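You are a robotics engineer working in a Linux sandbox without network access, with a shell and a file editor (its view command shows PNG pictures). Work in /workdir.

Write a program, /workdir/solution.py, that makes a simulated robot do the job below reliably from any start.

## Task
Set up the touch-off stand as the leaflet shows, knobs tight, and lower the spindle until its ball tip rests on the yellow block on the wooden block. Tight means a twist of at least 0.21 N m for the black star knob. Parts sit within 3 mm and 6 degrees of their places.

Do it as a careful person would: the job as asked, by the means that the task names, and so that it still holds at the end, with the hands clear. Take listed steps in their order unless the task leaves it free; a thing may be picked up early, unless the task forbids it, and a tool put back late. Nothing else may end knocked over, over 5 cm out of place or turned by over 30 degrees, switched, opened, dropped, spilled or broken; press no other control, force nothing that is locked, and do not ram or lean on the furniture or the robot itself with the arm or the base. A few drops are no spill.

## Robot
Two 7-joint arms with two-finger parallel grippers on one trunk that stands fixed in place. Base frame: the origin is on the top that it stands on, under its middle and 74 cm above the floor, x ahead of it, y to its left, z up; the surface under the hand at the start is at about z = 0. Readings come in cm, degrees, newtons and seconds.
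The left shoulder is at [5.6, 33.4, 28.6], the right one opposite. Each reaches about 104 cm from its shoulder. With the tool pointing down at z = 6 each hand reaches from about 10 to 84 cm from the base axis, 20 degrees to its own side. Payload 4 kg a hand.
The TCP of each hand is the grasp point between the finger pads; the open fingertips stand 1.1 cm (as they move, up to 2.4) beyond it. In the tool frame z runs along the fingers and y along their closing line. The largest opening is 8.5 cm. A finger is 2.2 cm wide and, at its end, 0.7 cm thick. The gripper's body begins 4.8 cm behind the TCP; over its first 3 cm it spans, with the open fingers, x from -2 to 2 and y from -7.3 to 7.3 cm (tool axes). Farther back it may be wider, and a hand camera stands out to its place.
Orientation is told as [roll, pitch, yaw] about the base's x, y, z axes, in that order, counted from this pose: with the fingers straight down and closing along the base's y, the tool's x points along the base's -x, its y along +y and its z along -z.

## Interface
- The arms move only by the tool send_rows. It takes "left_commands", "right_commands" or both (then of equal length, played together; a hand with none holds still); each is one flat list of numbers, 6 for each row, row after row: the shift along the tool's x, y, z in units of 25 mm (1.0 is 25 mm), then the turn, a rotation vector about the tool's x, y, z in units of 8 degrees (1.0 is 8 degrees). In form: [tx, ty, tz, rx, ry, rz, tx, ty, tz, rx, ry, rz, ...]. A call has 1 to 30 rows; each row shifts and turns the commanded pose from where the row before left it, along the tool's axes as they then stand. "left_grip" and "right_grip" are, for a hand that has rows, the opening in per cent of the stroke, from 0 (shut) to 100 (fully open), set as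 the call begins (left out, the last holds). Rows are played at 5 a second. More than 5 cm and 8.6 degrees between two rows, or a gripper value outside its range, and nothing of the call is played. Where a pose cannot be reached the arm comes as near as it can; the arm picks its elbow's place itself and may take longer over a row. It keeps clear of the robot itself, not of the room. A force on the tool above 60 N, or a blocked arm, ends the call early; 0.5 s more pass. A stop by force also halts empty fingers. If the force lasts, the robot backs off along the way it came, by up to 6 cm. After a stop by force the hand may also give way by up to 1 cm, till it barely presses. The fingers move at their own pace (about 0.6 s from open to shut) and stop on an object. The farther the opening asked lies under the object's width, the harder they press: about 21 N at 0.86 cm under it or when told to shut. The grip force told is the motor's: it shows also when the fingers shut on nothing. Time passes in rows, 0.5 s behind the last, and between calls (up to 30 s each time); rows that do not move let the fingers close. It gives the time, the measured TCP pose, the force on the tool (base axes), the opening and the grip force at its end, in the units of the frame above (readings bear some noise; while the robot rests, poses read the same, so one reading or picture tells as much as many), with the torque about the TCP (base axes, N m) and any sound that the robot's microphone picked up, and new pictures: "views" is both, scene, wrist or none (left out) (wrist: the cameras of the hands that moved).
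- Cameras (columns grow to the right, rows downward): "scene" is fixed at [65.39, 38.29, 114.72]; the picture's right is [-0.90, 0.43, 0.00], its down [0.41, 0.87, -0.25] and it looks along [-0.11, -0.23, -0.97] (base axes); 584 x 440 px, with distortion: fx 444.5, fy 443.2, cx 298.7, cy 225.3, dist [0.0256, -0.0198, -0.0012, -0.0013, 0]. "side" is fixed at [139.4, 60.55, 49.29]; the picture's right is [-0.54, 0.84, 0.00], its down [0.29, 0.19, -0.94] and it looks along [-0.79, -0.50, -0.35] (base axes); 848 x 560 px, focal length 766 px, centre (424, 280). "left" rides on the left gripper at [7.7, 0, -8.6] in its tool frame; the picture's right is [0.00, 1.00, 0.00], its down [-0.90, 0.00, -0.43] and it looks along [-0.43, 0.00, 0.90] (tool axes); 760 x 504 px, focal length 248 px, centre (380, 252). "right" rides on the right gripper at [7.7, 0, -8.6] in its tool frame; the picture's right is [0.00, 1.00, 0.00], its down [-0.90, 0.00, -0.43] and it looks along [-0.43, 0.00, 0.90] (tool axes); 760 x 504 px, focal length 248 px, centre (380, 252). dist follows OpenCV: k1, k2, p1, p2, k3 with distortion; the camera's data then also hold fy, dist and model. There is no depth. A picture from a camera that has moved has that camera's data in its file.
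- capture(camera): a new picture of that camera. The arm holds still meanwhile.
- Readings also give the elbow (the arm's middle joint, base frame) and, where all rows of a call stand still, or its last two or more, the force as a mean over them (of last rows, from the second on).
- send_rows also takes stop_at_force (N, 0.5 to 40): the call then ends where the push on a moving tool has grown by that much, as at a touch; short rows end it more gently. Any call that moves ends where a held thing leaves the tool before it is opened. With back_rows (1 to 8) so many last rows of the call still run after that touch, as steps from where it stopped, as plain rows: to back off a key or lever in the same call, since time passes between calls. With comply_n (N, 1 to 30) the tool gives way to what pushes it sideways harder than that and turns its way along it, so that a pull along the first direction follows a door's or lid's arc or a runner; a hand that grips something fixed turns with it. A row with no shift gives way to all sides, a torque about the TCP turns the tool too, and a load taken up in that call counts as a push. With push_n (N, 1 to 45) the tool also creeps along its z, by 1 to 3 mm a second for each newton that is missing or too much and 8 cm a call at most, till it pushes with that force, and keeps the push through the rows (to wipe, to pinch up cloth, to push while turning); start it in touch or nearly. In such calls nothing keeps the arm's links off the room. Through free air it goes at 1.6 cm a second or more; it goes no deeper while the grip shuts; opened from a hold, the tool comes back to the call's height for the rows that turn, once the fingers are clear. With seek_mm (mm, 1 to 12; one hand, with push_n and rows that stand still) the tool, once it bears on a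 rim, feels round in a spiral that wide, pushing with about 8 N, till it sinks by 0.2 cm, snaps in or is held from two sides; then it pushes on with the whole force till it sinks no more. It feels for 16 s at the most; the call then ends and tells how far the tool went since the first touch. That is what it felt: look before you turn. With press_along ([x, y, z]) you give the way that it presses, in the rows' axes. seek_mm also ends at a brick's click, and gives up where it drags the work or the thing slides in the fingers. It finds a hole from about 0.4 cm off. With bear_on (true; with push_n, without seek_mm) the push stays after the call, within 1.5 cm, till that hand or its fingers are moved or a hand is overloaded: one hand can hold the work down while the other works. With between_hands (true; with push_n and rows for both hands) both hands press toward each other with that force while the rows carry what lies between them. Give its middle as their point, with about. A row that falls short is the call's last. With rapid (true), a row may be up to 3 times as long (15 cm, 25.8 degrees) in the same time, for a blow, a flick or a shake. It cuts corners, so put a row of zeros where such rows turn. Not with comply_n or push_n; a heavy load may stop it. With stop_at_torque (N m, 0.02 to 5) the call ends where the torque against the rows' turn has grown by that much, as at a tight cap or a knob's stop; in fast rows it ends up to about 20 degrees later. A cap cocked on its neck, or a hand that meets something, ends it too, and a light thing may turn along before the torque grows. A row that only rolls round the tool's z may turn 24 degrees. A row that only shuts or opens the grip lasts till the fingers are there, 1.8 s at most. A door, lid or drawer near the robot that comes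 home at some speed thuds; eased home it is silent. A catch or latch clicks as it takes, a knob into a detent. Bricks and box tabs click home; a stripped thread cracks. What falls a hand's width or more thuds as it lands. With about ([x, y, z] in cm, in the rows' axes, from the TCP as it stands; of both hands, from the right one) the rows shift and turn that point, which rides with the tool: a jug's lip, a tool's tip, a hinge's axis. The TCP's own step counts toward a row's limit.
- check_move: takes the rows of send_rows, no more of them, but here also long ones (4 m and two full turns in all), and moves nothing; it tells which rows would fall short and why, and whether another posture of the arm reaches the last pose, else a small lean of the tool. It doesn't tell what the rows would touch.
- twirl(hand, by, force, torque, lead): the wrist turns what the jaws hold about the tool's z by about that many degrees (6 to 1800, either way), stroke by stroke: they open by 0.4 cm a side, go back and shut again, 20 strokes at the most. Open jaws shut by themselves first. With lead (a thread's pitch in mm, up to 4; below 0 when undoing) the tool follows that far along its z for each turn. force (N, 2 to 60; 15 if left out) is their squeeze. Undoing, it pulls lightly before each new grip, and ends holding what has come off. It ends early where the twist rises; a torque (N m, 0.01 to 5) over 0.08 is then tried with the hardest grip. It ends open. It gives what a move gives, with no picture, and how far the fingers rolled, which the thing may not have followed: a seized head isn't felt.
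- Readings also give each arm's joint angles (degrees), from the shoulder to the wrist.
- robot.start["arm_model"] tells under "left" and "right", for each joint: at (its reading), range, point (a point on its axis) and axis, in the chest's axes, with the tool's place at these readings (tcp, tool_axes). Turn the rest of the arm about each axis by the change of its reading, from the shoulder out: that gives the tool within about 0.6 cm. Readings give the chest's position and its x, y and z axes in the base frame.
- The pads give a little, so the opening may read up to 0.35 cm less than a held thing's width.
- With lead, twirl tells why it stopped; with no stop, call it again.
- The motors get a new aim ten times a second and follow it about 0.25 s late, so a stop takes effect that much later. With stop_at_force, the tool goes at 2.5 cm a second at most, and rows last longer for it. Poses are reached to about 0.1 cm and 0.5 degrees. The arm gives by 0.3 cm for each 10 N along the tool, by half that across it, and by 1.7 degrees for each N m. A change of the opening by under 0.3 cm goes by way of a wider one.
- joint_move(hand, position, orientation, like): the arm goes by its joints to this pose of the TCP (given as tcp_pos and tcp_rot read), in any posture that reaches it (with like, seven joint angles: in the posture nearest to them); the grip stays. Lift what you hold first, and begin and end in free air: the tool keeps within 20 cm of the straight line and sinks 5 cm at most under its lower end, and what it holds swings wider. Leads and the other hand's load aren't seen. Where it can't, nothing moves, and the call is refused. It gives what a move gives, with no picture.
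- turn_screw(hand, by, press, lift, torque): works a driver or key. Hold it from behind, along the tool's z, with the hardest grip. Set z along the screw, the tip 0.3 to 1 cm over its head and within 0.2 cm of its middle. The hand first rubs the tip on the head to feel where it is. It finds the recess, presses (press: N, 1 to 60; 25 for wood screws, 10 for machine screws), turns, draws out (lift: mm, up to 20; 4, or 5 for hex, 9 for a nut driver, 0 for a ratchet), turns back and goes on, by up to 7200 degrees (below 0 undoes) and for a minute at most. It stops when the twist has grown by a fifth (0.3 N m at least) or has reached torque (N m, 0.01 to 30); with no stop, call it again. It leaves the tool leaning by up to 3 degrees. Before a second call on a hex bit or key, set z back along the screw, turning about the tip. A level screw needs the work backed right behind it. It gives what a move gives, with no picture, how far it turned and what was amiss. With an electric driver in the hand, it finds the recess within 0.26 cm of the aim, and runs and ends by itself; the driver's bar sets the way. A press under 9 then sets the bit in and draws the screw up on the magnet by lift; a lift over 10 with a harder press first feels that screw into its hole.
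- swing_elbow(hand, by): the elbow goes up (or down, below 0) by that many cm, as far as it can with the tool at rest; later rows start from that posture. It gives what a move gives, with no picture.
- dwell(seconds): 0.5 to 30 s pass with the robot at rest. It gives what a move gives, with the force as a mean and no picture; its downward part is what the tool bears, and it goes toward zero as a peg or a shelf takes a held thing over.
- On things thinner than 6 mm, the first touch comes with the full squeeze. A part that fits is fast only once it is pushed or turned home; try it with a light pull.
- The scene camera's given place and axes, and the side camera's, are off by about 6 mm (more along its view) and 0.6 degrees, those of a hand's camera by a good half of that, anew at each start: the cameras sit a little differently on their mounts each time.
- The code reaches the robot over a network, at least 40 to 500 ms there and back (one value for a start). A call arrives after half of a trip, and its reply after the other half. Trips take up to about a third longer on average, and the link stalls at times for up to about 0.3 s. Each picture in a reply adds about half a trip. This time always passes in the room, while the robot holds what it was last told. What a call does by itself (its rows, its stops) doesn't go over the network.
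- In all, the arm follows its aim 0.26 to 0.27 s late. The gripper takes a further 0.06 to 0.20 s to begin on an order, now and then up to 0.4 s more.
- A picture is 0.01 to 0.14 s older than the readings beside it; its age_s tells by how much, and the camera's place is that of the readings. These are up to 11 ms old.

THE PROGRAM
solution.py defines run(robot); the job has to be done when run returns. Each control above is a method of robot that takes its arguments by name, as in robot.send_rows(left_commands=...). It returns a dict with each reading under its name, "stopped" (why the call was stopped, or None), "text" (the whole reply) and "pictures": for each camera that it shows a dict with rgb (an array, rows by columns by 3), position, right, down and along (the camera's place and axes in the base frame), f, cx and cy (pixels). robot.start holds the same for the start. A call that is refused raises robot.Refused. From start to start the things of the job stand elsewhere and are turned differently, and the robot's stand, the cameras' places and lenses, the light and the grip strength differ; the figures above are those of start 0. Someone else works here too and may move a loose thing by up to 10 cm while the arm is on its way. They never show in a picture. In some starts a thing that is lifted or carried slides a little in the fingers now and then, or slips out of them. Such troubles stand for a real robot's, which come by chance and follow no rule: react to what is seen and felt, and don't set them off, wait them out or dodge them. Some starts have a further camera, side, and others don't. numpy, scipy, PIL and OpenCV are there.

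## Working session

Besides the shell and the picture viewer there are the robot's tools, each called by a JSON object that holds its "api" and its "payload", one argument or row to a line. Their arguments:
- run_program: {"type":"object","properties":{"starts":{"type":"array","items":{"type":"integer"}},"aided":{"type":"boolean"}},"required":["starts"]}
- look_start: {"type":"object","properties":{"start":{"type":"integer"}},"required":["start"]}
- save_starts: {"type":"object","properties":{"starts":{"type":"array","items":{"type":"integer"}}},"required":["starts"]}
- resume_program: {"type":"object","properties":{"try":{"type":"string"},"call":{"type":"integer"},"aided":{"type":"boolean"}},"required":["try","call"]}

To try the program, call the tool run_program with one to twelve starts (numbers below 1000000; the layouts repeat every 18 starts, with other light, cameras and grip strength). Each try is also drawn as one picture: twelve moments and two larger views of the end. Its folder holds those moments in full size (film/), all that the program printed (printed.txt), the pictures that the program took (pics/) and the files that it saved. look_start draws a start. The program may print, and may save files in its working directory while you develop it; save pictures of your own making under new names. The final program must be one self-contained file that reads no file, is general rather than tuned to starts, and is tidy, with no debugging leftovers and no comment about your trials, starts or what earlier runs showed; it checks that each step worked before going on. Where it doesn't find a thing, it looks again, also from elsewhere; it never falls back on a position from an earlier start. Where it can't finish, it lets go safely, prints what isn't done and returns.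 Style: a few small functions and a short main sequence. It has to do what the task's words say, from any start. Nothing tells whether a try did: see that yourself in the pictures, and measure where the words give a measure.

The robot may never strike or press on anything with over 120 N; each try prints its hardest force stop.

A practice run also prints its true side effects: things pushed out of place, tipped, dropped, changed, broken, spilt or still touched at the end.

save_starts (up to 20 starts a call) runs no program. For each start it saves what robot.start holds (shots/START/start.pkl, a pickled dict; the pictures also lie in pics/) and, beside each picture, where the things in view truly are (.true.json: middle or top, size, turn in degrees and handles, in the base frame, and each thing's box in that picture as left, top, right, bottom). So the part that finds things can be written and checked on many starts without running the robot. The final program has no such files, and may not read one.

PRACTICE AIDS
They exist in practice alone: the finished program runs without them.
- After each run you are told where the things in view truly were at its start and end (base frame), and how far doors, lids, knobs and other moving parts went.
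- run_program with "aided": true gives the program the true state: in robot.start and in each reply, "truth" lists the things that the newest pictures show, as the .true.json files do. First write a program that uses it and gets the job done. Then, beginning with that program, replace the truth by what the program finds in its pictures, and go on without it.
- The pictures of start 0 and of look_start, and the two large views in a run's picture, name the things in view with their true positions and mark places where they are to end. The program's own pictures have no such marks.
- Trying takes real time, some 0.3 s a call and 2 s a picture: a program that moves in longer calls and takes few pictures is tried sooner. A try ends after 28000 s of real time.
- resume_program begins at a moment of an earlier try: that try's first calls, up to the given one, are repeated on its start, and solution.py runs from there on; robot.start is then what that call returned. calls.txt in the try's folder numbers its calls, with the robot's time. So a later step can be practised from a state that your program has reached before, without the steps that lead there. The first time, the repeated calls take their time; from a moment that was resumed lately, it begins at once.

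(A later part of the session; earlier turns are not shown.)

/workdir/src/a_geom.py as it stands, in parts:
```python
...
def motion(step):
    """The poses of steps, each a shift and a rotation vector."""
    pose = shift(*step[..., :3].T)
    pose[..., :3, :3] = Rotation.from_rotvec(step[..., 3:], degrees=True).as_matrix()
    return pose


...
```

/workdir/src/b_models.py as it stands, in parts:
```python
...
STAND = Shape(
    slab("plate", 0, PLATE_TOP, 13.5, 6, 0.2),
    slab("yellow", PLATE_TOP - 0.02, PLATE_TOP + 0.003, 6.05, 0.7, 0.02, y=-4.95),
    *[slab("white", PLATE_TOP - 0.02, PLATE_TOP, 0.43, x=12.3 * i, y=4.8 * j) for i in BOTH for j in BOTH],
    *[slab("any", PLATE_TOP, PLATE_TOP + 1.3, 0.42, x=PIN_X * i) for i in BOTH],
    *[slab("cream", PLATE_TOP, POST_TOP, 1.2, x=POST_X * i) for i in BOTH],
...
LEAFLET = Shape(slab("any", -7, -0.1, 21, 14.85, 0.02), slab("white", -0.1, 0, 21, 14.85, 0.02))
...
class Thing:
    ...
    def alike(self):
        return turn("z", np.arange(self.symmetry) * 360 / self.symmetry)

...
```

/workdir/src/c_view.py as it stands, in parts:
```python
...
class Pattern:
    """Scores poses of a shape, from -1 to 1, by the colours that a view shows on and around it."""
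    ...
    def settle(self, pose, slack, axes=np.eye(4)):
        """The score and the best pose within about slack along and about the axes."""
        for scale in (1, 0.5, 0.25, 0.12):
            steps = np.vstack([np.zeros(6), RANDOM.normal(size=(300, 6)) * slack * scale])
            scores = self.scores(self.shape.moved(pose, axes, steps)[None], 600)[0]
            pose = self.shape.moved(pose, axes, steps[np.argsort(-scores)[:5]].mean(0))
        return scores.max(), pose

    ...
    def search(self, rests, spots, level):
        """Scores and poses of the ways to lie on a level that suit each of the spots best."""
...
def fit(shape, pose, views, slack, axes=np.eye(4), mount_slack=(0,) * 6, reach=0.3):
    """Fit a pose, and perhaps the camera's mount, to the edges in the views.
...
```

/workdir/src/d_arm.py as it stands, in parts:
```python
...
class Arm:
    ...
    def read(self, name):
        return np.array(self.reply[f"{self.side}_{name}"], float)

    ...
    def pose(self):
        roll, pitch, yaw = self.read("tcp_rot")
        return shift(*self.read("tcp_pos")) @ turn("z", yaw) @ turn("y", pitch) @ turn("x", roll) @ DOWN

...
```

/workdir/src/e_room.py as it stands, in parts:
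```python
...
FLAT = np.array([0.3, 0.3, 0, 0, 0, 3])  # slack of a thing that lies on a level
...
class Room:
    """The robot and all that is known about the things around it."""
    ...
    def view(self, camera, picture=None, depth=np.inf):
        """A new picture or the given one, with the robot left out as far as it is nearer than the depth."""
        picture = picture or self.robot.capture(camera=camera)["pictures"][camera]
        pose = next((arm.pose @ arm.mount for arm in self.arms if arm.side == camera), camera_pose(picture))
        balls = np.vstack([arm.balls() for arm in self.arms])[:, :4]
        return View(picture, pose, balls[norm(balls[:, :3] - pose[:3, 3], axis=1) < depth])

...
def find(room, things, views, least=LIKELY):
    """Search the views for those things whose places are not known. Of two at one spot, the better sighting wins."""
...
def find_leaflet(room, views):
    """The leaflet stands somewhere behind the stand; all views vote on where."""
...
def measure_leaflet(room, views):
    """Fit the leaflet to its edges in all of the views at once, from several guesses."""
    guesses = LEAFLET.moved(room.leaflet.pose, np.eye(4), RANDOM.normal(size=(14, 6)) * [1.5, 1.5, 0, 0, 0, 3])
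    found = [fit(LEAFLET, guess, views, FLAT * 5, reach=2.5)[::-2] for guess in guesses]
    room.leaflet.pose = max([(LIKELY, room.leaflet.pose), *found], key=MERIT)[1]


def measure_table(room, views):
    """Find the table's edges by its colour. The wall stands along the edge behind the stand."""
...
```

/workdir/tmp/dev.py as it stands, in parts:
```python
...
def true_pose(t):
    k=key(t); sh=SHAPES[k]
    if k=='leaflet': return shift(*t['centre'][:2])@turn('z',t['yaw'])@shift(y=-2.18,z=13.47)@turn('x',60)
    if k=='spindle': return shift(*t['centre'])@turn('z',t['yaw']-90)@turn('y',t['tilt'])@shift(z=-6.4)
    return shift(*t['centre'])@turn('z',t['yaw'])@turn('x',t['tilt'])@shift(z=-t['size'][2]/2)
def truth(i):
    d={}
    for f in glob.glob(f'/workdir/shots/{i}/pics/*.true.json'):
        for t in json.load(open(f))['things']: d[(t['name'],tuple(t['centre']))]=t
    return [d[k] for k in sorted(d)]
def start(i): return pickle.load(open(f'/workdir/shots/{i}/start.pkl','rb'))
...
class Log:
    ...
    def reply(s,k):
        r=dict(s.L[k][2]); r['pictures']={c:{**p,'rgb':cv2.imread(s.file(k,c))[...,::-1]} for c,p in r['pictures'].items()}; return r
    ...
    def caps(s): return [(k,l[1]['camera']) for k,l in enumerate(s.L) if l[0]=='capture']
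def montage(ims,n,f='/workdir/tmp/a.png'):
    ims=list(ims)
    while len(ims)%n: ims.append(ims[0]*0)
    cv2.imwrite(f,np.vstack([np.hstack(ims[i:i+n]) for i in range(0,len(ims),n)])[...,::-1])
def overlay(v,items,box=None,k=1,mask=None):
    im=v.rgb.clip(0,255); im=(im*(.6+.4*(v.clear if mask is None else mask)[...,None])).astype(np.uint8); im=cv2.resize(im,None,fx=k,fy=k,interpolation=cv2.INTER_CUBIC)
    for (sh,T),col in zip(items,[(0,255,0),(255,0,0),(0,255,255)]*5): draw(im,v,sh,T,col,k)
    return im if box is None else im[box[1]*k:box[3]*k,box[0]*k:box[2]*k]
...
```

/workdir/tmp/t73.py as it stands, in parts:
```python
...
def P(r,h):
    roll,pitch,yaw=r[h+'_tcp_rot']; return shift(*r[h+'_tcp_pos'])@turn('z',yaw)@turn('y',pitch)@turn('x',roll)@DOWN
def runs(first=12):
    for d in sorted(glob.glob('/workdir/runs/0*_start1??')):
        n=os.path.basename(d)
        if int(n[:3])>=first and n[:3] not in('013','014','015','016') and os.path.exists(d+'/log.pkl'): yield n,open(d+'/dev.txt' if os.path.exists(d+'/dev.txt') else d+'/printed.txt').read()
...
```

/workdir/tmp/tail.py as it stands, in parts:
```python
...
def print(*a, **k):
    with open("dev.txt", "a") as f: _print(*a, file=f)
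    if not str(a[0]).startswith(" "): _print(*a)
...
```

{"api": "run_program", "payload": {
  "starts": [172,173,174,175,176,177,178,179,180,181,182,183]
}}

```text
start 172: the program ran to its end; ended at 774 s after 181 calls; force stops 0; side effects: none; picture: runs/023_start172/film.png
truly, at the start (base frame, cm): small wooden block middle [66.4, 24.3, 2.1], turned 29.0 degrees; yellow setting block middle [80.6, 23.6, 1.2], turned -111.0 degrees; blue bridge middle [91.8, 6.7, 0.8], turned 68.0 degrees; brass guide bushing middle [18.1, 11.7, 1.6], turned -120.0 degrees; bench spindle middle [38.2, 22.5, 1.8], turned -149.0 degrees; black star knob middle [26.6, 1.9, 1.2], turned -68.0 degrees; black star knob middle [9.8, 7.8, 1.2], turned 106.0 degrees; touch-off leaflet middle [43.9, -20.6, 13.3], turned 169.0 degrees
truly, at the end (base frame, cm): small wooden block middle [50.0, 9.5, 3.5], turned 0.0 degrees; yellow setting block middle [50.0, 9.5, 6.2], turned -179.0 degrees; blue bridge middle [50.0, 9.5, 12.6], turned 0.0 degrees; brass guide bushing middle [50.0, 9.5, 12.8], turned -166.0 degrees; bench spindle middle [50.0, 9.4, 13.8], turned -120.0 degrees; black star knob middle [58.8, 9.5, 14.6], turned -71.0 degrees; black star knob middle [41.2, 9.5, 14.6], turned 30.0 degrees
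The stand is set up and the spindle rests on the block.

start 173: the program ran to its end; ended at 764 s after 167 calls; force stops 0; side effects: none; picture: runs/023_start173/film.png
truly, at the start (base frame, cm): small wooden block middle [22.5, 6.3, 2.1], turned 159.0 degrees; yellow setting block middle [6.7, 9.6, 1.2], turned 32.0 degrees; blue bridge middle [44.1, 14.3, 0.8], turned 0.0 degrees; brass guide bushing middle [17.5, -49.2, 1.6], turned -18.0 degrees; bench spindle middle [14.5, -14.7, 1.8], turned -135.0 degrees; black star knob middle [34.5, -40.4, 1.2], turned 173.0 degrees; black star knob middle [37.9, -19.0, 1.2], turned -31.0 degrees; touch-off leaflet middle [54.8, -18.3, 13.3], turned -94.0 degrees
truly, at the end (base frame, cm): small wooden block middle [25.5, -15.1, 3.5], turned 90.0 degrees; yellow setting block middle [25.5, -15.0, 6.2], turned 91.0 degrees; blue bridge middle [25.5, -15.1, 12.6], turned -90.0 degrees; brass guide bushing middle [25.5, -15.1, 12.8], turned 97.0 degrees; bench spindle middle [25.6, -15.1, 13.8], turned -71.0 degrees; black star knob middle [25.5, -6.2, 14.6], turned -50.0 degrees; black star knob middle [25.5, -23.8, 14.6], turned -54.0 degrees
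The stand is set up and the spindle rests on the block.

start 174: the program ran to its end; ended at 1162 s after 345 calls; force stops 0; side effects: none; picture: runs/023_start174/film.png
truly, at the start (base frame, cm): small wooden block middle [72.5, 25.1, 2.1], turned 117.0 degrees; yellow setting block middle [74.6, 11.8, 1.2], turned -25.0 degrees; blue bridge middle [88.4, -0.1, 0.8], turned -67.0 degrees; brass guide bushing middle [17.6, -1.7, 1.6], turned -17.0 degrees; bench spindle middle [13.3, 15.6, 1.8], turned -113.0 degrees; black star knob middle [31.4, -6.3, 1.2], turned 36.0 degrees; black star knob middle [25.6, 5.4, 1.2], turned -99.0 degrees; touch-off leaflet middle [55.5, -20.2, 13.3], turned 179.0 degrees
truly, at the end (base frame, cm): small wooden block middle [50.1, 9.4, 3.5], turned 0.0 degrees; yellow setting block middle [50.1, 9.4, 6.2], turned 0.0 degrees; blue bridge middle [50.0, 9.5, 12.6], turned 0.0 degrees; brass guide bushing middle [50.0, 9.5, 12.8], turned -33.0 degrees; bench spindle middle [50.0, 9.5, 13.8], turned -18.0 degrees; black star knob middle [58.8, 9.5, 14.6], turned -85.0 degrees; black star knob middle [41.2, 9.5, 14.6], turned -70.0 degrees
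the yellow block left the fingers
the first knob left the fingers
the bushing left the fingers
the bushing left the fingers
the spindle left the fingers
The stand is set up and the spindle rests on the block.

start 175: the program ran to its end; ended at 737 s after 175 calls; force stops 0; side effects: none; picture: runs/023_start175/film.png
truly, at the start (base frame, cm): small wooden block middle [22.6, 33.1, 2.1], turned -35.0 degrees; yellow setting block middle [24.5, 44.1, 1.2], turned 141.0 degrees; blue bridge middle [39.5, 44.2, 0.8], turned 72.0 degrees; brass guide bushing middle [11.9, 1.1, 1.6], turned 145.0 degrees; bench spindle middle [8.4, 15.6, 1.8], turned 93.0 degrees; black star knob middle [36.7, -19.2, 1.2], turned 104.0 degrees; black star knob middle [15.0, -8.2, 1.2], turned -32.0 degrees; touch-off leaflet middle [48.8, 9.5, 13.3], turned -87.0 degrees
truly, at the end (base frame, cm): small wooden block middle [25.5, 10.0, 3.5], turned -90.0 degrees; yellow setting block middle [25.5, 10.0, 6.2], turned 90.0 degrees; blue bridge middle [25.5, 10.0, 12.6], turned -90.0 degrees; brass guide bushing middle [25.5, 10.1, 12.8], turned -176.0 degrees; bench spindle middle [25.5, 10.0, 13.8], turned 175.0 degrees; black star knob middle [25.5, 1.2, 14.6], turned 83.0 degrees; black star knob middle [25.5, 18.8, 14.6], turned 39.0 degrees
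The stand is set up and the spindle rests on the block.

start 176: the program ran to its end; ended at 875 s after 216 calls; force stops 5, the hardest at 74 N; side effects: none; picture: runs/023_start176/film.png
truly, at the start (base frame, cm): small wooden block middle [6.8, 13.0, 2.1], turned 163.0 degrees; yellow setting block middle [19.6, 16.5, 1.2], turned 14.0 degrees; blue bridge middle [36.2, 28.8, 0.8], turned -24.0 degrees; brass guide bushing middle [34.7, -40.8, 1.6], turned -125.0 degrees; bench spindle middle [37.3, -22.4, 1.8], turned 138.0 degrees; black star knob middle [13.8, -1.4, 1.2], turned 141.0 degrees; black star knob middle [25.3, -41.7, 1.2], turned 144.0 degrees; touch-off leaflet middle [52.5, -2.4, 13.3], turned -96.0 degrees
truly, at the end (base frame, cm): small wooden block middle [25.5, -5.0, 3.5], turned 90.0 degrees; yellow setting block middle [25.5, -4.9, 6.2], turned -89.0 degrees; blue bridge middle [25.5, -5.0, 12.6], turned -90.0 degrees; brass guide bushing middle [25.4, -5.0, 12.8], turned -42.0 degrees; bench spindle middle [25.4, -5.0, 13.8], turned -45.0 degrees; black star knob middle [25.5, 3.8, 14.6], turned 149.0 degrees; black star knob middle [25.5, -13.8, 14.6], turned -9.0 degrees
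the left arm met something on its way
the left arm met something on its way
the left arm met something on its way
the left arm met something on its way
the left arm met something on its way
the fingertips met something on their way down
The stand is set up and the spindle rests on the block.

start 177: the program ran to its end; ended at 882 s after 206 calls; force stops 0; side effects: none; picture: runs/023_start177/film.png
truly, at the start (base frame, cm): small wooden block middle [20.7, 54.0, 2.1], turned 7.0 degrees; yellow setting block middle [14.6, 21.4, 1.2], turned -162.0 degrees; blue bridge middle [29.6, 34.0, 0.8], turned 112.0 degrees; brass guide bushing middle [36.1, 6.2, 1.6], turned 81.0 degrees; bench spindle middle [19.9, -29.9, 1.8], turned 128.0 degrees; black star knob middle [14.3, -14.6, 1.2], turned 150.0 degrees; black star knob middle [29.5, -32.6, 1.2], turned -173.0 degrees; touch-off leaflet middle [51.9, 3.7, 13.3], turned -93.0 degrees
truly, at the end (base frame, cm): small wooden block middle [25.5, 4.9, 3.5], turned -90.0 degrees; yellow setting block middle [25.4, 4.9, 6.2], turned -89.0 degrees; blue bridge middle [25.5, 5.0, 12.6], turned 90.0 degrees; brass guide bushing middle [25.5, 4.9, 12.8], turned -106.0 degrees; bench spindle middle [25.6, 5.0, 13.8], turned -176.0 degrees; black star knob middle [25.5, 13.8, 14.6], turned 167.0 degrees; black star knob middle [25.5, -3.8, 14.6], turned -118.0 degrees
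the bushing left the fingers
The stand is set up and the spindle rests on the block.

start 178: the program ran to its end; ended at 862 s after 213 calls; force stops 0; side effects: none; picture: runs/023_start178/film.png
truly, at the start (base frame, cm): small wooden block middle [48.2, -32.6, 2.1], turned -132.0 degrees; yellow setting block middle [29.6, -22.7, 1.2], turned -111.0 degrees; blue bridge middle [28.7, -2.8, 0.8], turned 174.0 degrees; brass guide bushing middle [65.6, -21.6, 1.6], turned 99.0 degrees; bench spindle middle [65.1, -0.6, 2.1], turned 151.0 degrees; black star knob middle [96.2, 0.3, 1.2], turned 120.0 degrees; black star knob middle [55.3, 3.2, 1.2], turned -72.0 degrees; touch-off leaflet middle [54.9, 19.2, 13.3], turned -5.0 degrees
truly, at the end (base frame, cm): small wooden block middle [60.0, -9.5, 3.5], turned 0.0 degrees; yellow setting block middle [59.9, -9.6, 6.2], turned 0.0 degrees; blue bridge middle [60.0, -9.5, 12.6], turned 180.0 degrees; brass guide bushing middle [60.1, -9.5, 12.8], turned 120.0 degrees; bench spindle middle [60.1, -9.5, 13.8], turned 170.0 degrees; black star knob middle [68.8, -9.5, 14.6], turned 21.0 degrees; black star knob middle [51.2, -9.5, 14.6], turned -56.0 degrees
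The stand is set up and the spindle rests on the block.

start 179: the program ran to its end; ended at 796 s after 191 calls; force stops 0; side effects: none; picture: runs/023_start179/film.png
truly, at the start (base frame, cm): small wooden block middle [47.5, -1.6, 2.1], turned 3.0 degrees; yellow setting block middle [58.7, 26.3, 1.2], turned -47.0 degrees; blue bridge middle [79.4, -1.1, 0.8], turned 134.0 degrees; brass guide bushing middle [20.6, 6.8, 1.6], turned -119.0 degrees; bench spindle middle [-0.1, 12.9, 1.8], turned -175.0 degrees; black star knob middle [25.8, 22.2, 1.2], turned -156.0 degrees; black star knob middle [39.8, 22.8, 1.2], turned -137.0 degrees; touch-off leaflet middle [41.2, -21.7, 13.3], turned 168.0 degrees
truly, at the end (base frame, cm): small wooden block middle [40.0, 9.5, 3.5], turned 0.0 degrees; yellow setting block middle [40.0, 9.4, 6.2], turned 0.0 degrees; blue bridge middle [40.0, 9.5, 12.6], turned 180.0 degrees; brass guide bushing middle [40.0, 9.5, 12.8], turned -79.0 degrees; bench spindle middle [40.0, 9.4, 13.8], turned -148.0 degrees; black star knob middle [31.2, 9.5, 14.6], turned -148.0 degrees; black star knob middle [48.8, 9.5, 14.6], turned -114.0 degrees
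the fingers missed the yellow block
The stand is set up and the spindle rests on the block.

start 180: the program ran to its end; ended at 891 s after 207 calls; force stops 0; side effects: none; picture: runs/023_start180/film.png
truly, at the start (base frame, cm): small wooden block middle [66.4, 23.0, 2.1], turned -9.0 degrees; yellow setting block middle [89.2, 14.8, 1.2], turned 20.0 degrees; blue bridge middle [87.8, -1.0, 0.8], turned 34.0 degrees; brass guide bushing middle [30.4, -1.8, 1.6], turned 175.0 degrees; bench spindle middle [56.2, -3.8, 1.8], turned -120.0 degrees; black star knob middle [22.3, 2.2, 1.2], turned 134.0 degrees; black star knob middle [21.0, 17.7, 1.2], turned 110.0 degrees; touch-off leaflet middle [49.7, -20.5, 13.3], turned 171.0 degrees
truly, at the end (base frame, cm): small wooden block middle [50.0, 9.5, 3.5], turned 0.0 degrees; yellow setting block middle [50.0, 9.5, 6.2], turned 0.0 degrees; blue bridge middle [50.0, 9.5, 12.6], turned 0.0 degrees; brass guide bushing middle [50.0, 9.5, 12.8], turned 110.0 degrees; bench spindle middle [50.0, 9.5, 13.8], turned -18.0 degrees; black star knob middle [58.8, 9.5, 14.6], turned 124.0 degrees; black star knob middle [41.2, 9.5, 14.6], turned 81.0 degrees
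the yellow block left the fingers
the yellow block needs another grip
The stand is set up and the spindle rests on the block.

start 181: the program ran to its end; ended at 853 s after 211 calls; force stops 0; side effects: none; picture: runs/023_start181/film.png
truly, at the start (base frame, cm): small wooden block middle [68.0, 20.2, 2.1], turned 66.0 degrees; yellow setting block middle [83.3, 27.1, 1.2], turned -65.0 degrees; blue bridge middle [85.5, 0.2, 0.8], turned -102.0 degrees; brass guide bushing middle [20.8, -10.8, 1.6], turned -16.0 degrees; bench spindle middle [48.8, 7.3, 3.2], turned 5.0 degrees; black star knob middle [16.7, 4.3, 1.2], turned -66.0 degrees; black star knob middle [23.6, 22.7, 1.2], turned 100.0 degrees; touch-off leaflet middle [54.8, -19.5, 13.3], turned -175.0 degrees
truly, at the end (base frame, cm): small wooden block middle [50.1, 9.5, 3.5], turned 0.0 degrees; yellow setting block middle [50.1, 9.6, 6.2], turned 1.0 degrees; blue bridge middle [50.0, 9.5, 12.6], turned -180.0 degrees; brass guide bushing middle [50.0, 9.5, 12.8], turned 46.0 degrees; bench spindle middle [50.0, 9.5, 13.8], turned 43.0 degrees; black star knob middle [41.2, 9.5, 14.6], turned -40.0 degrees; black star knob middle [58.8, 9.5, 14.6], turned 38.0 degrees
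the bushing needs another grip
the bushing did not come home
The stand is set up and the spindle rests on the block.

start 182: the program ran to its end; ended at 738 s after 184 calls; force stops 0; side effects: none; picture: runs/023_start182/film.png
truly, at the start (base frame, cm): small wooden block middle [69.3, 16.1, 2.1], turned 80.0 degrees; yellow setting block middle [54.1, 21.6, 1.2], turned -165.0 degrees; blue bridge middle [88.9, 18.7, 0.8], turned -14.0 degrees; brass guide bushing middle [37.7, 22.0, 1.6], turned -171.0 degrees; bench spindle middle [59.3, -2.0, 1.8], turned 66.0 degrees; black star knob middle [30.9, 4.5, 1.2], turned 91.0 degrees; black star knob middle [17.9, 23.0, 1.2], turned 118.0 degrees; touch-off leaflet middle [47.0, -17.9, 13.3], turned 178.0 degrees
truly, at the end (base frame, cm): small wooden block middle [50.0, 9.5, 3.5], turned 0.0 degrees; yellow setting block middle [50.0, 9.5, 6.2], turned 180.0 degrees; blue bridge middle [50.0, 9.5, 12.6], turned 0.0 degrees; brass guide bushing middle [50.0, 9.5, 12.8], turned 164.0 degrees; bench spindle middle [49.9, 9.4, 13.8], turned 143.0 degrees; black star knob middle [58.8, 9.5, 14.6], turned 172.0 degrees; black star knob middle [41.2, 9.5, 14.6], turned 82.0 degrees
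the fingers missed the yellow block
The stand is set up and the spindle rests on the block.

start 183: the program ran to its end; ended at 800 s after 202 calls; force stops 0; side effects: none; picture: runs/023_start183/film.png
truly, at the start (base frame, cm): small wooden block middle [53.7, -32.7, 2.1], turned -176.0 degrees; yellow setting block middle [54.2, 1.3, 1.2], turned -14.0 degrees; blue bridge middle [29.3, -8.9, 0.8], turned 98.0 degrees; brass guide bushing middle [58.6, -24.1, 1.6], turned -4.0 degrees; bench spindle middle [68.5, -19.2, 1.8], turned 86.0 degrees; black star knob middle [96.4, 0.3, 1.2], turned -19.0 degrees; black star knob middle [65.0, 1.2, 1.2], turned -3.0 degrees; touch-off leaflet middle [58.9, 16.6, 13.3], turned 2.0 degrees
truly, at the end (base frame, cm): small wooden block middle [59.9, -9.5, 3.5], turned -180.0 degrees; yellow setting block middle [59.9, -9.4, 6.2], turned 2.0 degrees; blue bridge middle [60.0, -9.5, 12.6], turned 0.0 degrees; brass guide bushing middle [60.0, -9.5, 12.8], turned -3.0 degrees; bench spindle middle [60.0, -9.6, 13.8], turned 150.0 degrees; black star knob middle [51.2, -9.5, 14.6], turned -12.0 degrees; black star knob middle [68.8, -9.5, 14.6], turned 7.0 degrees
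the hand met something over the wooden block
the wooden block needs another grip
The stand is set up and the spindle rests on the block.
```

```bash
cd /workdir; cut -c1-270 runs/023_start176/dev.txt | sed -n '1,/installed wooden/p'; python3 - <<'E'
import pickle,numpy as np
L=pickle.load(open('runs/023_start176/log.pkl','rb'))
for i in range(17,62):
    n,k,r=L[i]
    if isinstance(r,str): print(i,n,r); continue
    h=k.get('hand') or ('left' if 'left_commands' in k else 'right')
    print(i,n,h,{a:(np.round(b,1).tolist() if a in('like','position') else b) for a,b in k.items() if 'commands' not in a and a not in('orientation','hand')},r.get(h+'_tcp_pos'),r.get(h+'_joint angles'),r.get(h+'_contact_force'),(r.get('stopped') or '')[:120])
E
```

```text
  [0 t0/0] begin 17:55:49 ['scene', 'right', 'left', 'side']
  [10 t24/33] calibrated left [25.49, -5.006, -0.0, -0.0, -0.0, -90.175] [  7.39   0.09  -8.62 -19.98 -20.04  88.5 ]
  [20 t45/60] calibrated right [25.505, -5.011, -0.0, -0.0, -0.0, -90.149] [  7.38   0.25  -8.08 -19.82 -19.82  88.16]
  [20 t45/67] leaflet [ 62.72 -11.    13.47] -123.7 []
  [20 t45/87] stock [[-11.0, -76.0, 0.0], [80.0, 66.0, 0.0]] [('wood', [6.8, 13.1, 2.0]), ('yell', [19.7, 16.6, 1.2]), ('brid', [36.4, 28.9, 0.8]), ('firs', [13.9, -1.4, 1.1]), ('seco', [25.1, -41.8, 1.1]), ('bush', [34.5, -41.0, 1.5]), ('spin', [37.2, -22.5, 1.8]), ('l
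  [20 t45/87]     wooden block 
  [20 t45/87]     yellow block 
  [20 t45/87]     bridge 
  [20 t45/87]     first knob 
  [20 t45/87]     second knob 
  [20 t45/87]     bushing 
  [20 t45/87]     spindle 
  [24 t72/114] recognise wooden block merit 0.86 shown 1.00 moved [-0.03 -0.08  0.  ] tilt 0
  [24 t72/114] study wooden block [ 6.82 13.    2.05] 
  [31 t88/134] picked wooden block right tilt 8 width 5.4 off [ 0.09  0.   -0.11  0.   -0.    0.  ]
  [34 t92/145] gauge 0.58 0.67 0.82 0.69 0.82 slid [-0.07  0.    0.55] ry 0.7 
      stop 38 send_rows stopped in row 9 (right hand): the force on the tool changed by as muc [25.45, -5.04, 6.17] [0.3, 0.0, 0.9] [-0.14, -0.02, 0.02] []
  [38 t105/165] lowered True off [-0.02 -0.07  0.02 -0.2   0.14  0.17] tool tilt 7
  [41 t113/178] seated? wooden block True 0.80 [ 0.09 -0.02 -0.07  0.17 -1.02 -0.2 ] 
  [41 t113/178] == installed wooden block True cpu 23
17 capture right {'camera': 'right'} None None None 
18 joint_move right {'position': [30.6, -16.4, 21.3], 'like': [22.5, 12.5, -0.0, 113.5, -12.2, 64.7, -41.1]} [30.59, -16.38, 21.2] [23.1, 12.6, 0.8, 113.6, -12.1, 64.8, -41.0] [-0.2, -0.4, 0.1] 
19 send_rows right {'right_grip': 100.0} [30.6, -16.37, 21.21] [23.2, 12.5, 0.7, 113.6, -12.1, 64.8, -41.0] [-0.6, -0.1, 0.8] 
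20 capture right {'camera': 'right'} None None None 
21 joint_move right {'position': [22.8, 12.8, 23.8], 'like': [67.5, 17.7, 2.6, 101.3, -11.0, 45.7, 42.8]} [22.77, 12.87, 23.84] [68.6, 17.7, 4.2, 101.3, -11.6, 45.9, 43.3] [0.8, -0.5, 0.4] 
22 joint_move right {'position': [7.0, 13.0, 12.1], 'like': [83.8, 31.8, -0.0, 101.5, -10.3, 45.7, 85.9]} [6.98, 13.05, 12.01] [81.5, 32.2, -3.1, 101.1, -8.1, 45.7, 84.1] [-0.1, -0.8, -0.9] 
23 send_rows right {'right_grip': 100.0} [7.01, 13.06, 12.05] [81.5, 32.1, -3.1, 101.1, -8.1, 45.7, 84.1] [-0.7, -0.6, 0.5] 
24 capture right {'camera': 'right'} None None None 
25 send_rows right {'right_grip': 84.70588235294117} [7.01, 13.05, 12.04] [81.5, 32.1, -3.1, 101.1, -8.1, 45.7, 84.1] [-0.1, 0.0, -0.1] 
26 send_rows right {'stop_at_force': 8} [7.07, 12.93, 12.16] [81.4, 31.6, -3.1, 101.9, -8.1, 45.0, 84.2] [0.1, 0.0, -0.8] 
27 send_rows right {'stop_at_force': 8} [6.78, 12.97, 5.45] [81.9, 38.9, -2.9, 104.5, -9.7, 35.7, 86.2] [0.2, -0.2, -0.2] 
28 send_rows right {'stop_at_force': 8} [7.01, 12.96, 4.59] [81.5, 39.9, -3.1, 104.8, -9.6, 34.4, 86.6] [-0.3, 0.3, 0.2] 
29 send_rows right {'stop_at_force': 8} [6.9, 13.0, 4.19] [81.7, 40.2, -3.1, 105.4, -9.8, 33.0, 86.2] [0.5, 0.0, -0.3] 
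30 send_rows right {'right_grip': 0.0} [6.9, 12.99, 4.19] [81.7, 40.1, -3.1, 105.5, -9.8, 33.0, 86.2] [-0.5, 0.9, -0.8] 
31 send_rows right {'stop_at_force': 15} [6.97, 12.9, 12.11] [81.5, 31.6, -3.2, 102.0, -7.9, 44.8, 83.4] [0.1, 0.3, -1.7] 
32 joint_move right {'position': [18.4, 3.1, 19.2], 'like': [63.5, 16.7, -1.2, 110.5, -9.8, 51.7, 62.1]} [18.51, 3.06, 19.24] [64.2, 16.6, -0.1, 110.7, -10.1, 51.5, 62.6] [0.5, 0.2, -1.3] 
33 joint_move right {'position': [25.5, -5.1, 22.4], 'like': [50.8, 6.2, -0.0, 117.1, -6.1, 51.0, 42.7]} [25.54, -5.06, 22.42] [50.3, 6.3, -0.2, 117.1, -6.0, 51.0, 43.0] [-0.3, 1.1, -1.6] 
34 capture right {'camera': 'right'} None None None 
35 send_rows right {'stop_at_force': 6} [25.48, -5.2, 9.38] [48.5, 22.2, -2.7, 128.9, -8.5, 23.9, 46.2] [0.1, 0.5, -0.9] 
36 send_rows right {'stop_at_force': 6} [25.61, -4.93, 8.3] [49.2, 23.9, -2.6, 129.2, -8.0, 21.6, 45.9] [0.1, 0.1, -0.8] 
37 send_rows right {'stop_at_force': 6} [25.47, -5.06, 7.96] [49.1, 24.3, -2.7, 129.7, -8.1, 20.8, 45.9] [-0.2, -0.3, -1.1] 
38 send_rows right {'stop_at_force': 6} [25.45, -5.04, 6.17] [47.7, 27.4, -4.1, 130.4, -8.8, 17.1, 47.0] [0.3, 0.0, 0.9] stopped in row 9 (right hand): the force on the tool changed by as much as was asked; the commanded pose now lies on the
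39 send_rows right {'right_grip': 84.70588235294117} [25.45, -5.04, 6.17] [47.8, 27.4, -4.0, 130.4, -8.7, 17.3, 46.9] [0.2, 0.0, 0.3] 
40 send_rows right {'stop_at_force': 15} [25.41, -5.0, 22.51] [48.1, 6.6, -3.3, 116.4, -5.1, 51.8, 41.7] [0.0, 0.2, -0.3] 
41 capture right {'camera': 'right'} None None None 
42 joint_move right {'position': [19.7, 16.5, 11.2], 'like': [74.6, 38.9, -0.0, 88.6, 0.0, 52.5, 119.2]} [19.61, 16.51, 11.19] [75.8, 38.9, 2.2, 88.7, -1.8, 52.5, 120.9] [0.7, -0.4, 0.2] 
43 send_rows right {'right_grip': 100.0} [19.62, 16.49, 11.19] [75.8, 38.9, 2.2, 88.7, -1.8, 52.5, 120.9] [0.4, 0.1, 0.0] 
44 capture right {'camera': 'right'} None None None 
45 send_rows right {'right_grip': 68.23529411764706} [19.62, 16.49, 11.19] [75.8, 38.9, 2.2, 88.7, -1.8, 52.5, 120.9] [-0.1, -0.1, 0.1] 
46 send_rows right {'stop_at_force': 8} [19.73, 16.47, 11.21] [75.6, 38.9, 2.2, 88.7, -1.8, 52.5, 121.0] [0.0, -0.7, 0.1] 
47 send_rows right {'stop_at_force': 8} [19.68, 16.45, 4.67] [76.2, 44.8, 2.9, 91.6, -3.1, 43.7, 121.5] [0.5, -0.8, -0.7] 
48 send_rows right {'stop_at_force': 8} [19.57, 16.58, 3.95] [76.6, 45.5, 3.0, 92.0, -2.7, 42.3, 121.2] [-0.2, 0.2, 0.2] 
49 send_rows right {'stop_at_force': 8} [19.72, 16.57, 3.18] [75.8, 46.5, 2.4, 91.7, -2.8, 42.1, 121.6] [-0.3, -0.4, -0.2] 
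50 send_rows right {'right_grip': 0.0} [19.74, 16.57, 3.16] [75.9, 46.5, 2.5, 91.7, -2.8, 42.1, 121.6] [0.6, 0.3, -1.2] 
51 send_rows right {'stop_at_force': 15} [19.62, 16.44, 11.31] [75.4, 38.8, 1.5, 88.6, -1.2, 52.7, 120.3] [0.7, -0.1, 0.4] 
52 joint_move right {'position': [26.0, 2.6, 22.6], 'like': [61.2, 14.9, 0.5, 105.4, -0.0, 54.5, 61.3]} [26.0, 2.53, 22.58] [63.6, 14.9, 3.8, 105.3, -1.0, 54.8, 62.6] [-0.3, 0.4, 0.1] 
53 joint_move right {'position': [25.5, -5.1, 21.4], 'like': [55.0, 10.8, -0.0, 113.1, -0.1, 56.0, 34.9]} [25.44, -5.15, 21.44] [54.4, 10.7, -0.4, 113.3, 0.0, 55.9, 35.3] [0.2, -0.1, -0.8] 
54 capture right {'camera': 'right'} None None None 
55 send_rows right {'stop_at_force': 6} [25.54, -5.19, 10.7] [53.4, 22.0, -1.2, 123.6, 0.1, 33.5, 35.0] [0.3, 0.3, -1.4] 
56 send_rows right {'stop_at_force': 6} [25.47, -5.08, 9.56] [52.6, 23.5, -1.8, 124.5, -0.5, 30.8, 35.9] [0.6, -0.7, -0.6] 
57 send_rows right {'stop_at_force': 6} [25.51, -5.23, 8.9] [52.3, 24.4, -1.8, 125.1, -0.5, 29.4, 36.1] [-0.6, -0.5, -0.7] 
58 send_rows right {'stop_at_force': 6} [25.48, -5.19, 8.22] [52.7, 25.6, -1.7, 125.0, -0.2, 28.7, 35.6] [0.0, 0.2, 0.1] stopped in row 5 (right hand): the force on the tool changed by as much as was asked; the commanded pose now lies on the
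59 send_rows right {'right_grip': 68.23529411764706} [25.48, -5.19, 8.22] [52.6, 25.6, -1.8, 125.0, 0.0, 28.7, 36.0] [0.0, -0.1, -0.2] 
60 send_rows right {'stop_at_force': 15} [25.49, -5.06, 21.45] [51.3, 10.5, -3.3, 113.5, -0.3, 55.2, 35.8] [-0.4, 0.5, -0.5] 
61 capture right {'camera': 'right'} None None None 
```

View /workdir/runs/023_start176/film.png

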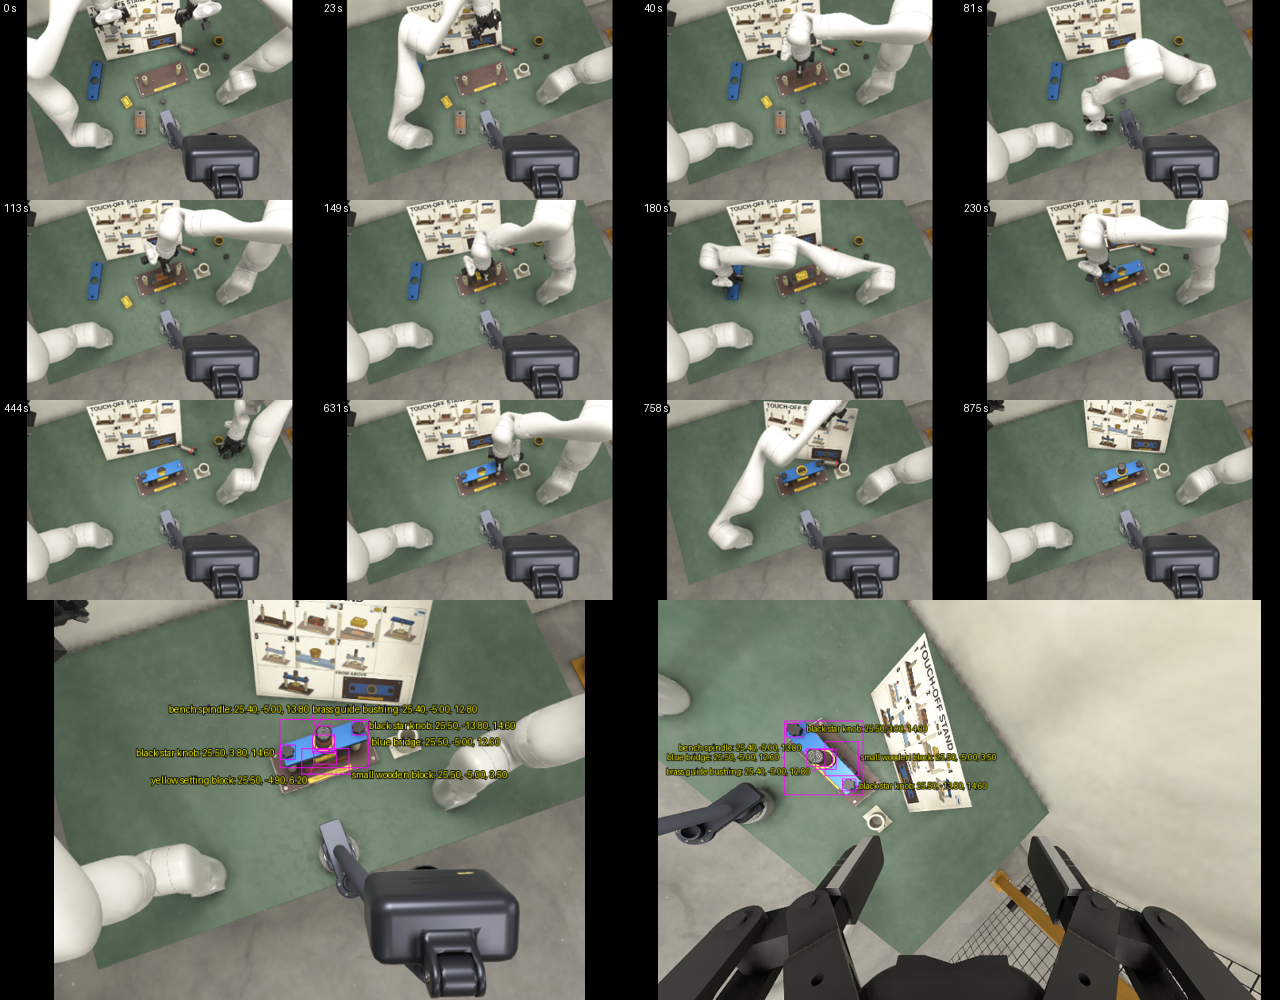

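```bash
cd /workdir; cut -c1-250 runs/023_start176/dev.txt | sed -n '/installed bushing/,$p'; sed -n 30,80p tmp/dev.py; cat tmp/t74.py; ls runs/023_start176/pics | head -30; grep -h "\] leaflet" runs/0*_start1??/dev.txt | wc -l
```

```text
  [164 t730/915] == installed bushing True cpu 40
      stop 167 joint_move stopped (left hand): the force on the tool passed its limit at 67 N (t [46.34, -20.49, 23.01] [-1.0, 0.3, 1.9] [-0.03, -0.03, -0.06] []
the left arm met something on its way
      stop 168 joint_move stopped (left hand): the force on the tool passed its limit at 74 N (t [43.22, -23.89, 22.75] [-2.9, -0.1, -0.7] [-0.03, -0.17, -0.08] []
the left arm met something on its way
      stop 169 joint_move stopped (left hand): the force on the tool passed its limit at 71 N (t [43.72, -23.92, 23.0] [0.7, 1.1, 1.3] [-0.14, 0.19, -0.01] []
the left arm met something on its way
      stop 170 joint_move stopped (left hand): the force on the tool passed its limit at 73 N (t [43.47, -24.43, 23.07] [-0.2, -0.9, 0.4] [0.03, 0.06, 0.04] []
the left arm met something on its way
      stop 171 joint_move stopped (left hand): the force on the tool passed its limit at 66 N (t [43.26, -24.52, 22.45] [1.4, -0.5, 1.0] [0.05, 0.14, -0.04] []
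the left arm met something on its way
  [180 t772/977] found spindle [ 30.41 -22.61   1.82] tilt 90 
  [185 t784/989] recognise spindle merit 0.62 shown 0.96 moved [-1.64  1.19  0.  ] tilt 90
  [185 t784/989] study spindle [ 28.77 -21.42   1.82] 
      stop 190 send_rows stopped in row 5 (left hand): the force on the tool changed by as much [32.31, -13.78, 10.66] [-0.3, 0.4, 0.3] [0.02, -0.04, -0.02] []
the fingertips met something on their way down
  [196 t807/1017] recognise spindle merit 0.69 shown 0.64 moved [ 0.13 -0.15  0.  ] tilt 90
  [196 t807/1017] study spindle [ 28.9  -21.58   1.82] 
  [203 t823/1032] picked spindle left tilt 15 width 3.57 off [ 0.    0.    0.02  0.   -0.06  0.  ]
  [206 t830/1047] gauge 0.29 0.10 0.14 0.16 0.19 slid [ 0.13  0.   -0.33] ry 2.5 
      stop 210 send_rows stopped in row 20 (left hand): the force on the tool changed by as muc [26.55, -4.39, 19.12] [1.7, 0.1, -2.0] [0.05, -0.02, 0.01] []
  [210 t842/1061] lowered True off [ 0.07  0.    2.44  0.14 -0.26 -0.05] tool tilt 93
  [211 t842/1066] gauge 0.28 0.10 0.36 0.12 0.18 slid [0. 0. 0.] ry -0.0 
  [215 t871/1127] seated? spindle True 0.40 [-0.04  0.04  0.04  0.68  0.78  0.  ] 
  [215 t871/1127] == installed spindle True cpu 65
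The stand is set up and the spindle rests on the block.
  [216 t875/1132] end 18:14:41
    def __init__(s,i): s.start=start(i)

def table_of(i):
    x,y,a=STANDS[i%18]
    return np.array([[-7,y-70,0],[78,y+70,0.]]) if a==-90 else np.array([[-12,-42.5,0],[120,42.5,0.]])
def true_room(robot,i):
    room=Room(robot); room.stand.pose=stand_pose(i); room.table=table_of(i); T=truth(i); k=0
    for p in room.parts+[room.leaflet]:
        tt=[t for t in T if SHAPES[key(t)] is p.shape]; t=tt[k if p.shape is KNOB else 0]; k+=p.shape is KNOB
        p.pose=true_pose(t)
        if p.shape is SPINDLE and i%18 in (0,1,14): p.pose=p.pose@shift(z=6.4)@turn('x',180)@shift(z=-6.4)
    behind=np.round(room.stand.pose[:3,1])
    room.wall=[(Shape(slab("any",0,200,10,200,1)),turn('z',np.degrees(np.arctan2(behind[1],behind[0])))@shift((room.table@behind).max()+10.5))]
    return room

class Log:
    def __init__(s,name):
        s.dir=sorted(glob.glob(f'/workdir/runs/{name}*'),key=len)[0]; s.L=pickle.load(open(s.dir+'/log.pkl','rb')); s.i=int(s.dir.split('start')[-1])
        s.n=np.cumsum([not isinstance(r,str) for _,_,r in s.L])-1
    def reply(s,k):
        r=dict(s.L[k][2]); r['pictures']={c:{**p,'rgb':cv2.imread(s.file(k,c))[...,::-1]} for c,p in r['pictures'].items()}; return r
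    def file(s,k,c):
        if not hasattr(s,'files'):
            ks=[j for j,l in enumerate(s.L) if j and not isinstance(l[2],str) and l[2]['pictures']]
            fs=sorted((f for f in glob.glob(s.dir+'/pics/*.png') if '/000_' not in f),key=lambda f:int(f.split('/')[-1].split('_')[0])); s.files=dict(zip(ks,fs))
        return s.files[k] if k else f'{s.dir}/pics/000_{c}.png'
    def readings(s,k):
        while isinstance(s.L[k][2],str) or 'left_tcp_pos' not in s.L[k][2]: k-=1
        return s.L[k][2]
    def room(s):
        s.start=s.reply(0); return true_room(s,s.i%18)
    def view(s,room,k):
        for a in room.arms: a.reply=s.readings(k)
        (c,p),=s.reply(k)['pictures'].items(); return room.view(c,p)
    def caps(s): return [(k,l[1]['camera']) for k,l in enumerate(s.L) if l[0]=='capture']
def montage(ims,n,f='/workdir/tmp/a.png'):
    ims=list(ims)
    while len(ims)%n: ims.append(ims[0]*0)
    cv2.imwrite(f,np.vstack([np.hstack(ims[i:i+n]) for i in range(0,len(ims),n)])[...,::-1])
def overlay(v,items,box=None,k=1,mask=None):
    im=v.rgb.clip(0,255); im=(im*(.6+.4*(v.clear if mask is None else mask)[...,None])).astype(np.uint8); im=cv2.resize(im,None,fx=k,fy=k,interpolation=cv2.INTER_CUBIC)
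    for (sh,T),col in zip(items,[(0,255,0),(255,0,0),(0,255,255)]*5): draw(im,v,sh,T,col,k)
    return im if box is None else im[box[1]*k:box[3]*k,box[0]*k:box[2]*k]
def calibrated(name,skip=0):
    g=Log(name); room=g.room(); caps=g.caps()[skip:]
    for grp in (caps[:3],caps[3:6]):
        arm=room.arms[grp[0][1]=='right']; room.stand.pose,ch=fit_mount(stand_pose(g.i),[g.view(room,k) for k,_ in grp]); arm.mount=arm.mount@ch; arm.calibrated=True
        print(name,arm.side,step_of(room.stand.pose)[[0,1,5]],step_of(ch))
    return g,room
def held_truth(g,k,arm,part):
    tt=[t for t in g.L[k][2]['truth'] if key(t) and SHAPES[key(t)] is part.shape]
__name__='y'; exec(open('/workdir/tmp/t73.py').read())
def logged_room(n,t):
    g=Log(n); room=g.room()
    for m in re.finditer(r'calibrated (\w+) \[(.*?)\] \[(.*?)\]',t):
        room.stand.pose=motion(np.array(eval('['+m[2]+']'))); room.arms[m[1]=='right'].mount=motion(np.array(m[3].split(),float))
    return g,room
if __name__=='y' and len(sys.argv)>1:
  for n,t in runs():
    g,room=logged_room(n,t); k=int(re.findall(r'\[(\d+) t\S+ seated\? yellow',t)[-1]); v=g.view(room,k)
    wood,part=room.parts[:2]; wood.pose=room.stand.pose@wood.seat; goal=part.pose=room.stand.pose@part.seat
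    pat=Pattern(YELLOW,v,room.mask(v,part,7.4)); R=[]
    for d in [(0,0,0,0,0,0),(0,0,.25,0,4.8,0),(0,0,.25,0,-4.8,0),(0,0,.25,7,0,0),(0,0,.25,-7,0,0),(0,0,.5,0,0,0)]:
        R.append(refine(pat,YELLOW.moved(goal,goal,np.array(d,float)),np.array([.2,.2,.02,.3,.3,2]),goal)[0])
    m,T=refine(pat,goal,ASKEW)
    print(n[-3:],np.round(R,2),f'{max(R[1:])-R[0]:+.2f}',f'{m:.2f}',step_of(inv(goal)@T)[2:5])
000_left.json
000_left.png
000_right.json
000_right.png
000_scene.json
000_scene.png
000_side.json
000_side.png
006_left.json
006_left.png
010_left.json
010_left.png
014_left.json
014_left.png
020_right.json
020_right.png
024_right.json
024_right.png
028_right.json
028_right.png
033_right.json
033_right.png
046_right.json
046_right.png
056_right.json
056_right.png
060_right.json
060_right.png
072_right.json
072_right.png
48
```

```bash
cd /workdir; export OMP_NUM_THREADS=1 OPENBLAS_NUM_THREADS=1; cat tmp/t73.py | head -12; cat tmp/sr.py; cat > tmp/t80.py <<'E'
__name__='z'; exec(open('/workdir/tmp/dev.py').read())
import re,os
for d in sorted(glob.glob('/workdir/runs/0*_start1??')):
    f=d+'/dev.txt' if os.path.exists(d+'/dev.txt') else d+'/printed.txt'
    if not os.path.exists(f): continue
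    m=re.search(r'\] leaflet \[(.*?)\] (\S+)',open(f).read())
    if not m: continue
    i=int(d[-3:]); t=[t for t in truth(i%18) if 'leaflet' in t['name']][0]
    e=np.array(m[1].split(),float)[:2]-t['centre'][:2]; a=(float(m[2])-t['yaw']+180)%360-180
    if norm(e)>.5 or abs(a)>1.5: print(d[-12:],i%18,e,round(a,1),len(glob.glob(d+'/pics/*.png')))
E
python3 tmp/t80.py; ls -d runs/0*_start1?? | wc -l
```

```text
exec(open('/workdir/tmp/dev.py').read())
import os,re,collections
def P(r,h):
    roll,pitch,yaw=r[h+'_tcp_rot']; return shift(*r[h+'_tcp_pos'])@turn('z',yaw)@turn('y',pitch)@turn('x',roll)@DOWN
def runs(first=12):
    for d in sorted(glob.glob('/workdir/runs/0*_start1??')):
        n=os.path.basename(d)
        if int(n[:3])>=first and n[:3] not in('013','014','015','016') and os.path.exists(d+'/log.pkl'): yield n,open(d+'/dev.txt' if os.path.exists(d+'/dev.txt') else d+'/printed.txt').read()
if __name__=='__main__':
  picks=collections.Counter(); slips=collections.Counter(); sp=collections.Counter(); out=[]
  for n,t in runs():
    g=Log(n); any_='left the fingers' in t; ev=[]
import sys
src=open('/workdir/tmp/dev.py').read()
if '-old' in sys.argv: src=src.replace('/workdir/src/','/workdir/tmp/bak/src_012a/')
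exec(src)
from multiprocessing import Pool
def one(i):
    r=Still(i); room=Room(r); t0=time.process_time()
    try: views=find_stand(room,r.start['pictures'])
    except Exception as e: return f'{i} STAND FAIL {e!r}',0,0
    se=norm((room.stand.pose-stand_pose(i))[:2,3]); find(room,room.parts,views); T=truth(i); out=[]; ok=bad=0
    for p in room.parts:
        if p.pose is None: out.append(p.name+' -'); continue
        t=min([t for t in T if SHAPES[key(t)] is p.shape],key=lambda t:norm(p.middle()-t['centre'])); e=norm(p.middle()-t['centre'])
        if e>3: out.append(f'{p.name} WRONG {p.middle()}'); bad+=1
        else:
            ok+=1
            if abs(tilt(p.pose[2,2])-t['tilt'])>30: out.append(f'{p.name} rest {tilt(p.pose[2,2]):.0f}/{t["tilt"]}')
    return f'{i} stand {se:.1f} cpu {time.process_time()-t0:.0f} '+'; '.join(out),ok,bad
if __name__=='__main__':
    with Pool(2) as P: out=P.map(one,STARTS,1)
    for o in out: print(o[0])
    print(sum(o[1] for o in out),sum(o[2] for o in out),7*len(out))
021_start155 11 [2.95 1.15] 12.7 37
023_start176 14 [10.22 -8.6 ] -27.7 38
023_start178 16 [0.55 0.03] -0.7 35
88
```

```bash
cd /workdir; export OMP_NUM_THREADS=1 OPENBLAS_NUM_THREADS=1; cat > tmp/t81.py <<'E'
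__name__='z'; exec(open('/workdir/tmp/t73.py').read())
def replay(n,t):
    """room with stand and mounts as logged, start views and close views"""
    g=Log(n); g.start=g.reply(0); room=Room(g); views=[room.view(c,g.start['pictures'][c]) for c in room.cameras]
    find(room,[room.stand],views)
    pats=[Pattern(STAND,v,v.clear) for v in views]
    room.stand.pose=max(room.stand.pose@room.stand.alike(),key=lambda pose:sum(p.settle(pose,FLAT*2)[0] for p in pats))
    rough=room.stand.pose
    for m in re.finditer(r'calibrated (\w+) \[(.*?)\] \[(.*?)\]',t):
        room.stand.pose=motion(np.array(eval('['+m[2]+']'))); room.arms[m[1]=='right'].mount=motion(np.array(m[3].split(),float))
    last=int(re.findall(r'\[(\d+) t\S+ calibrated',t)[-1])
    close=[g.view(room,k) for k,_ in g.caps() if k<=last][-6:]
    return g,room,rough,views,close
def leaf_true(i): return true_pose([t for t in truth(i%18) if 'leaflet' in t['name']][0])
def err(P,T): return np.r_[(P-T)[:2,3],(np.degrees(np.arctan2(P[1,0],P[0,0])-np.arctan2(T[1,0],T[0,0]))+180)%360-180].round(1)
if len(sys.argv)>1 and sys.argv[0].endswith('t81.py'):
  for n,t in runs():
    if n[-3:] not in sys.argv[1:]: continue
    g,room,rough,views,close=replay(n,t); T=leaf_true(g.i); fine=room.stand.pose; room.stand.pose=rough
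    find_leaflet(room,views); A=room.leaflet.pose; measure_table(room,views); room.stand.pose=fine; print(n,err(A,T))
    measure_leaflet(room,close); B=room.leaflet.pose; print(err(B,T),fit(LEAFLET,T,close,FLAT*5,reach=2.5)[2],fit(LEAFLET,B,close,FLAT*5,reach=2.5)[2])
    montage([cv2.resize(overlay(v,[(LEAFLET,T),(LEAFLET,A),(LEAFLET,B)]),(532,352)) for v in views+close],3)
E
python3 tmp/t81.py 176
```

```text
023_start176 [ 10.6  -7.6 -27.7]
[ 10.6  -7.6 -27.7] 0.8072916666666666 0.21849865951742628
```

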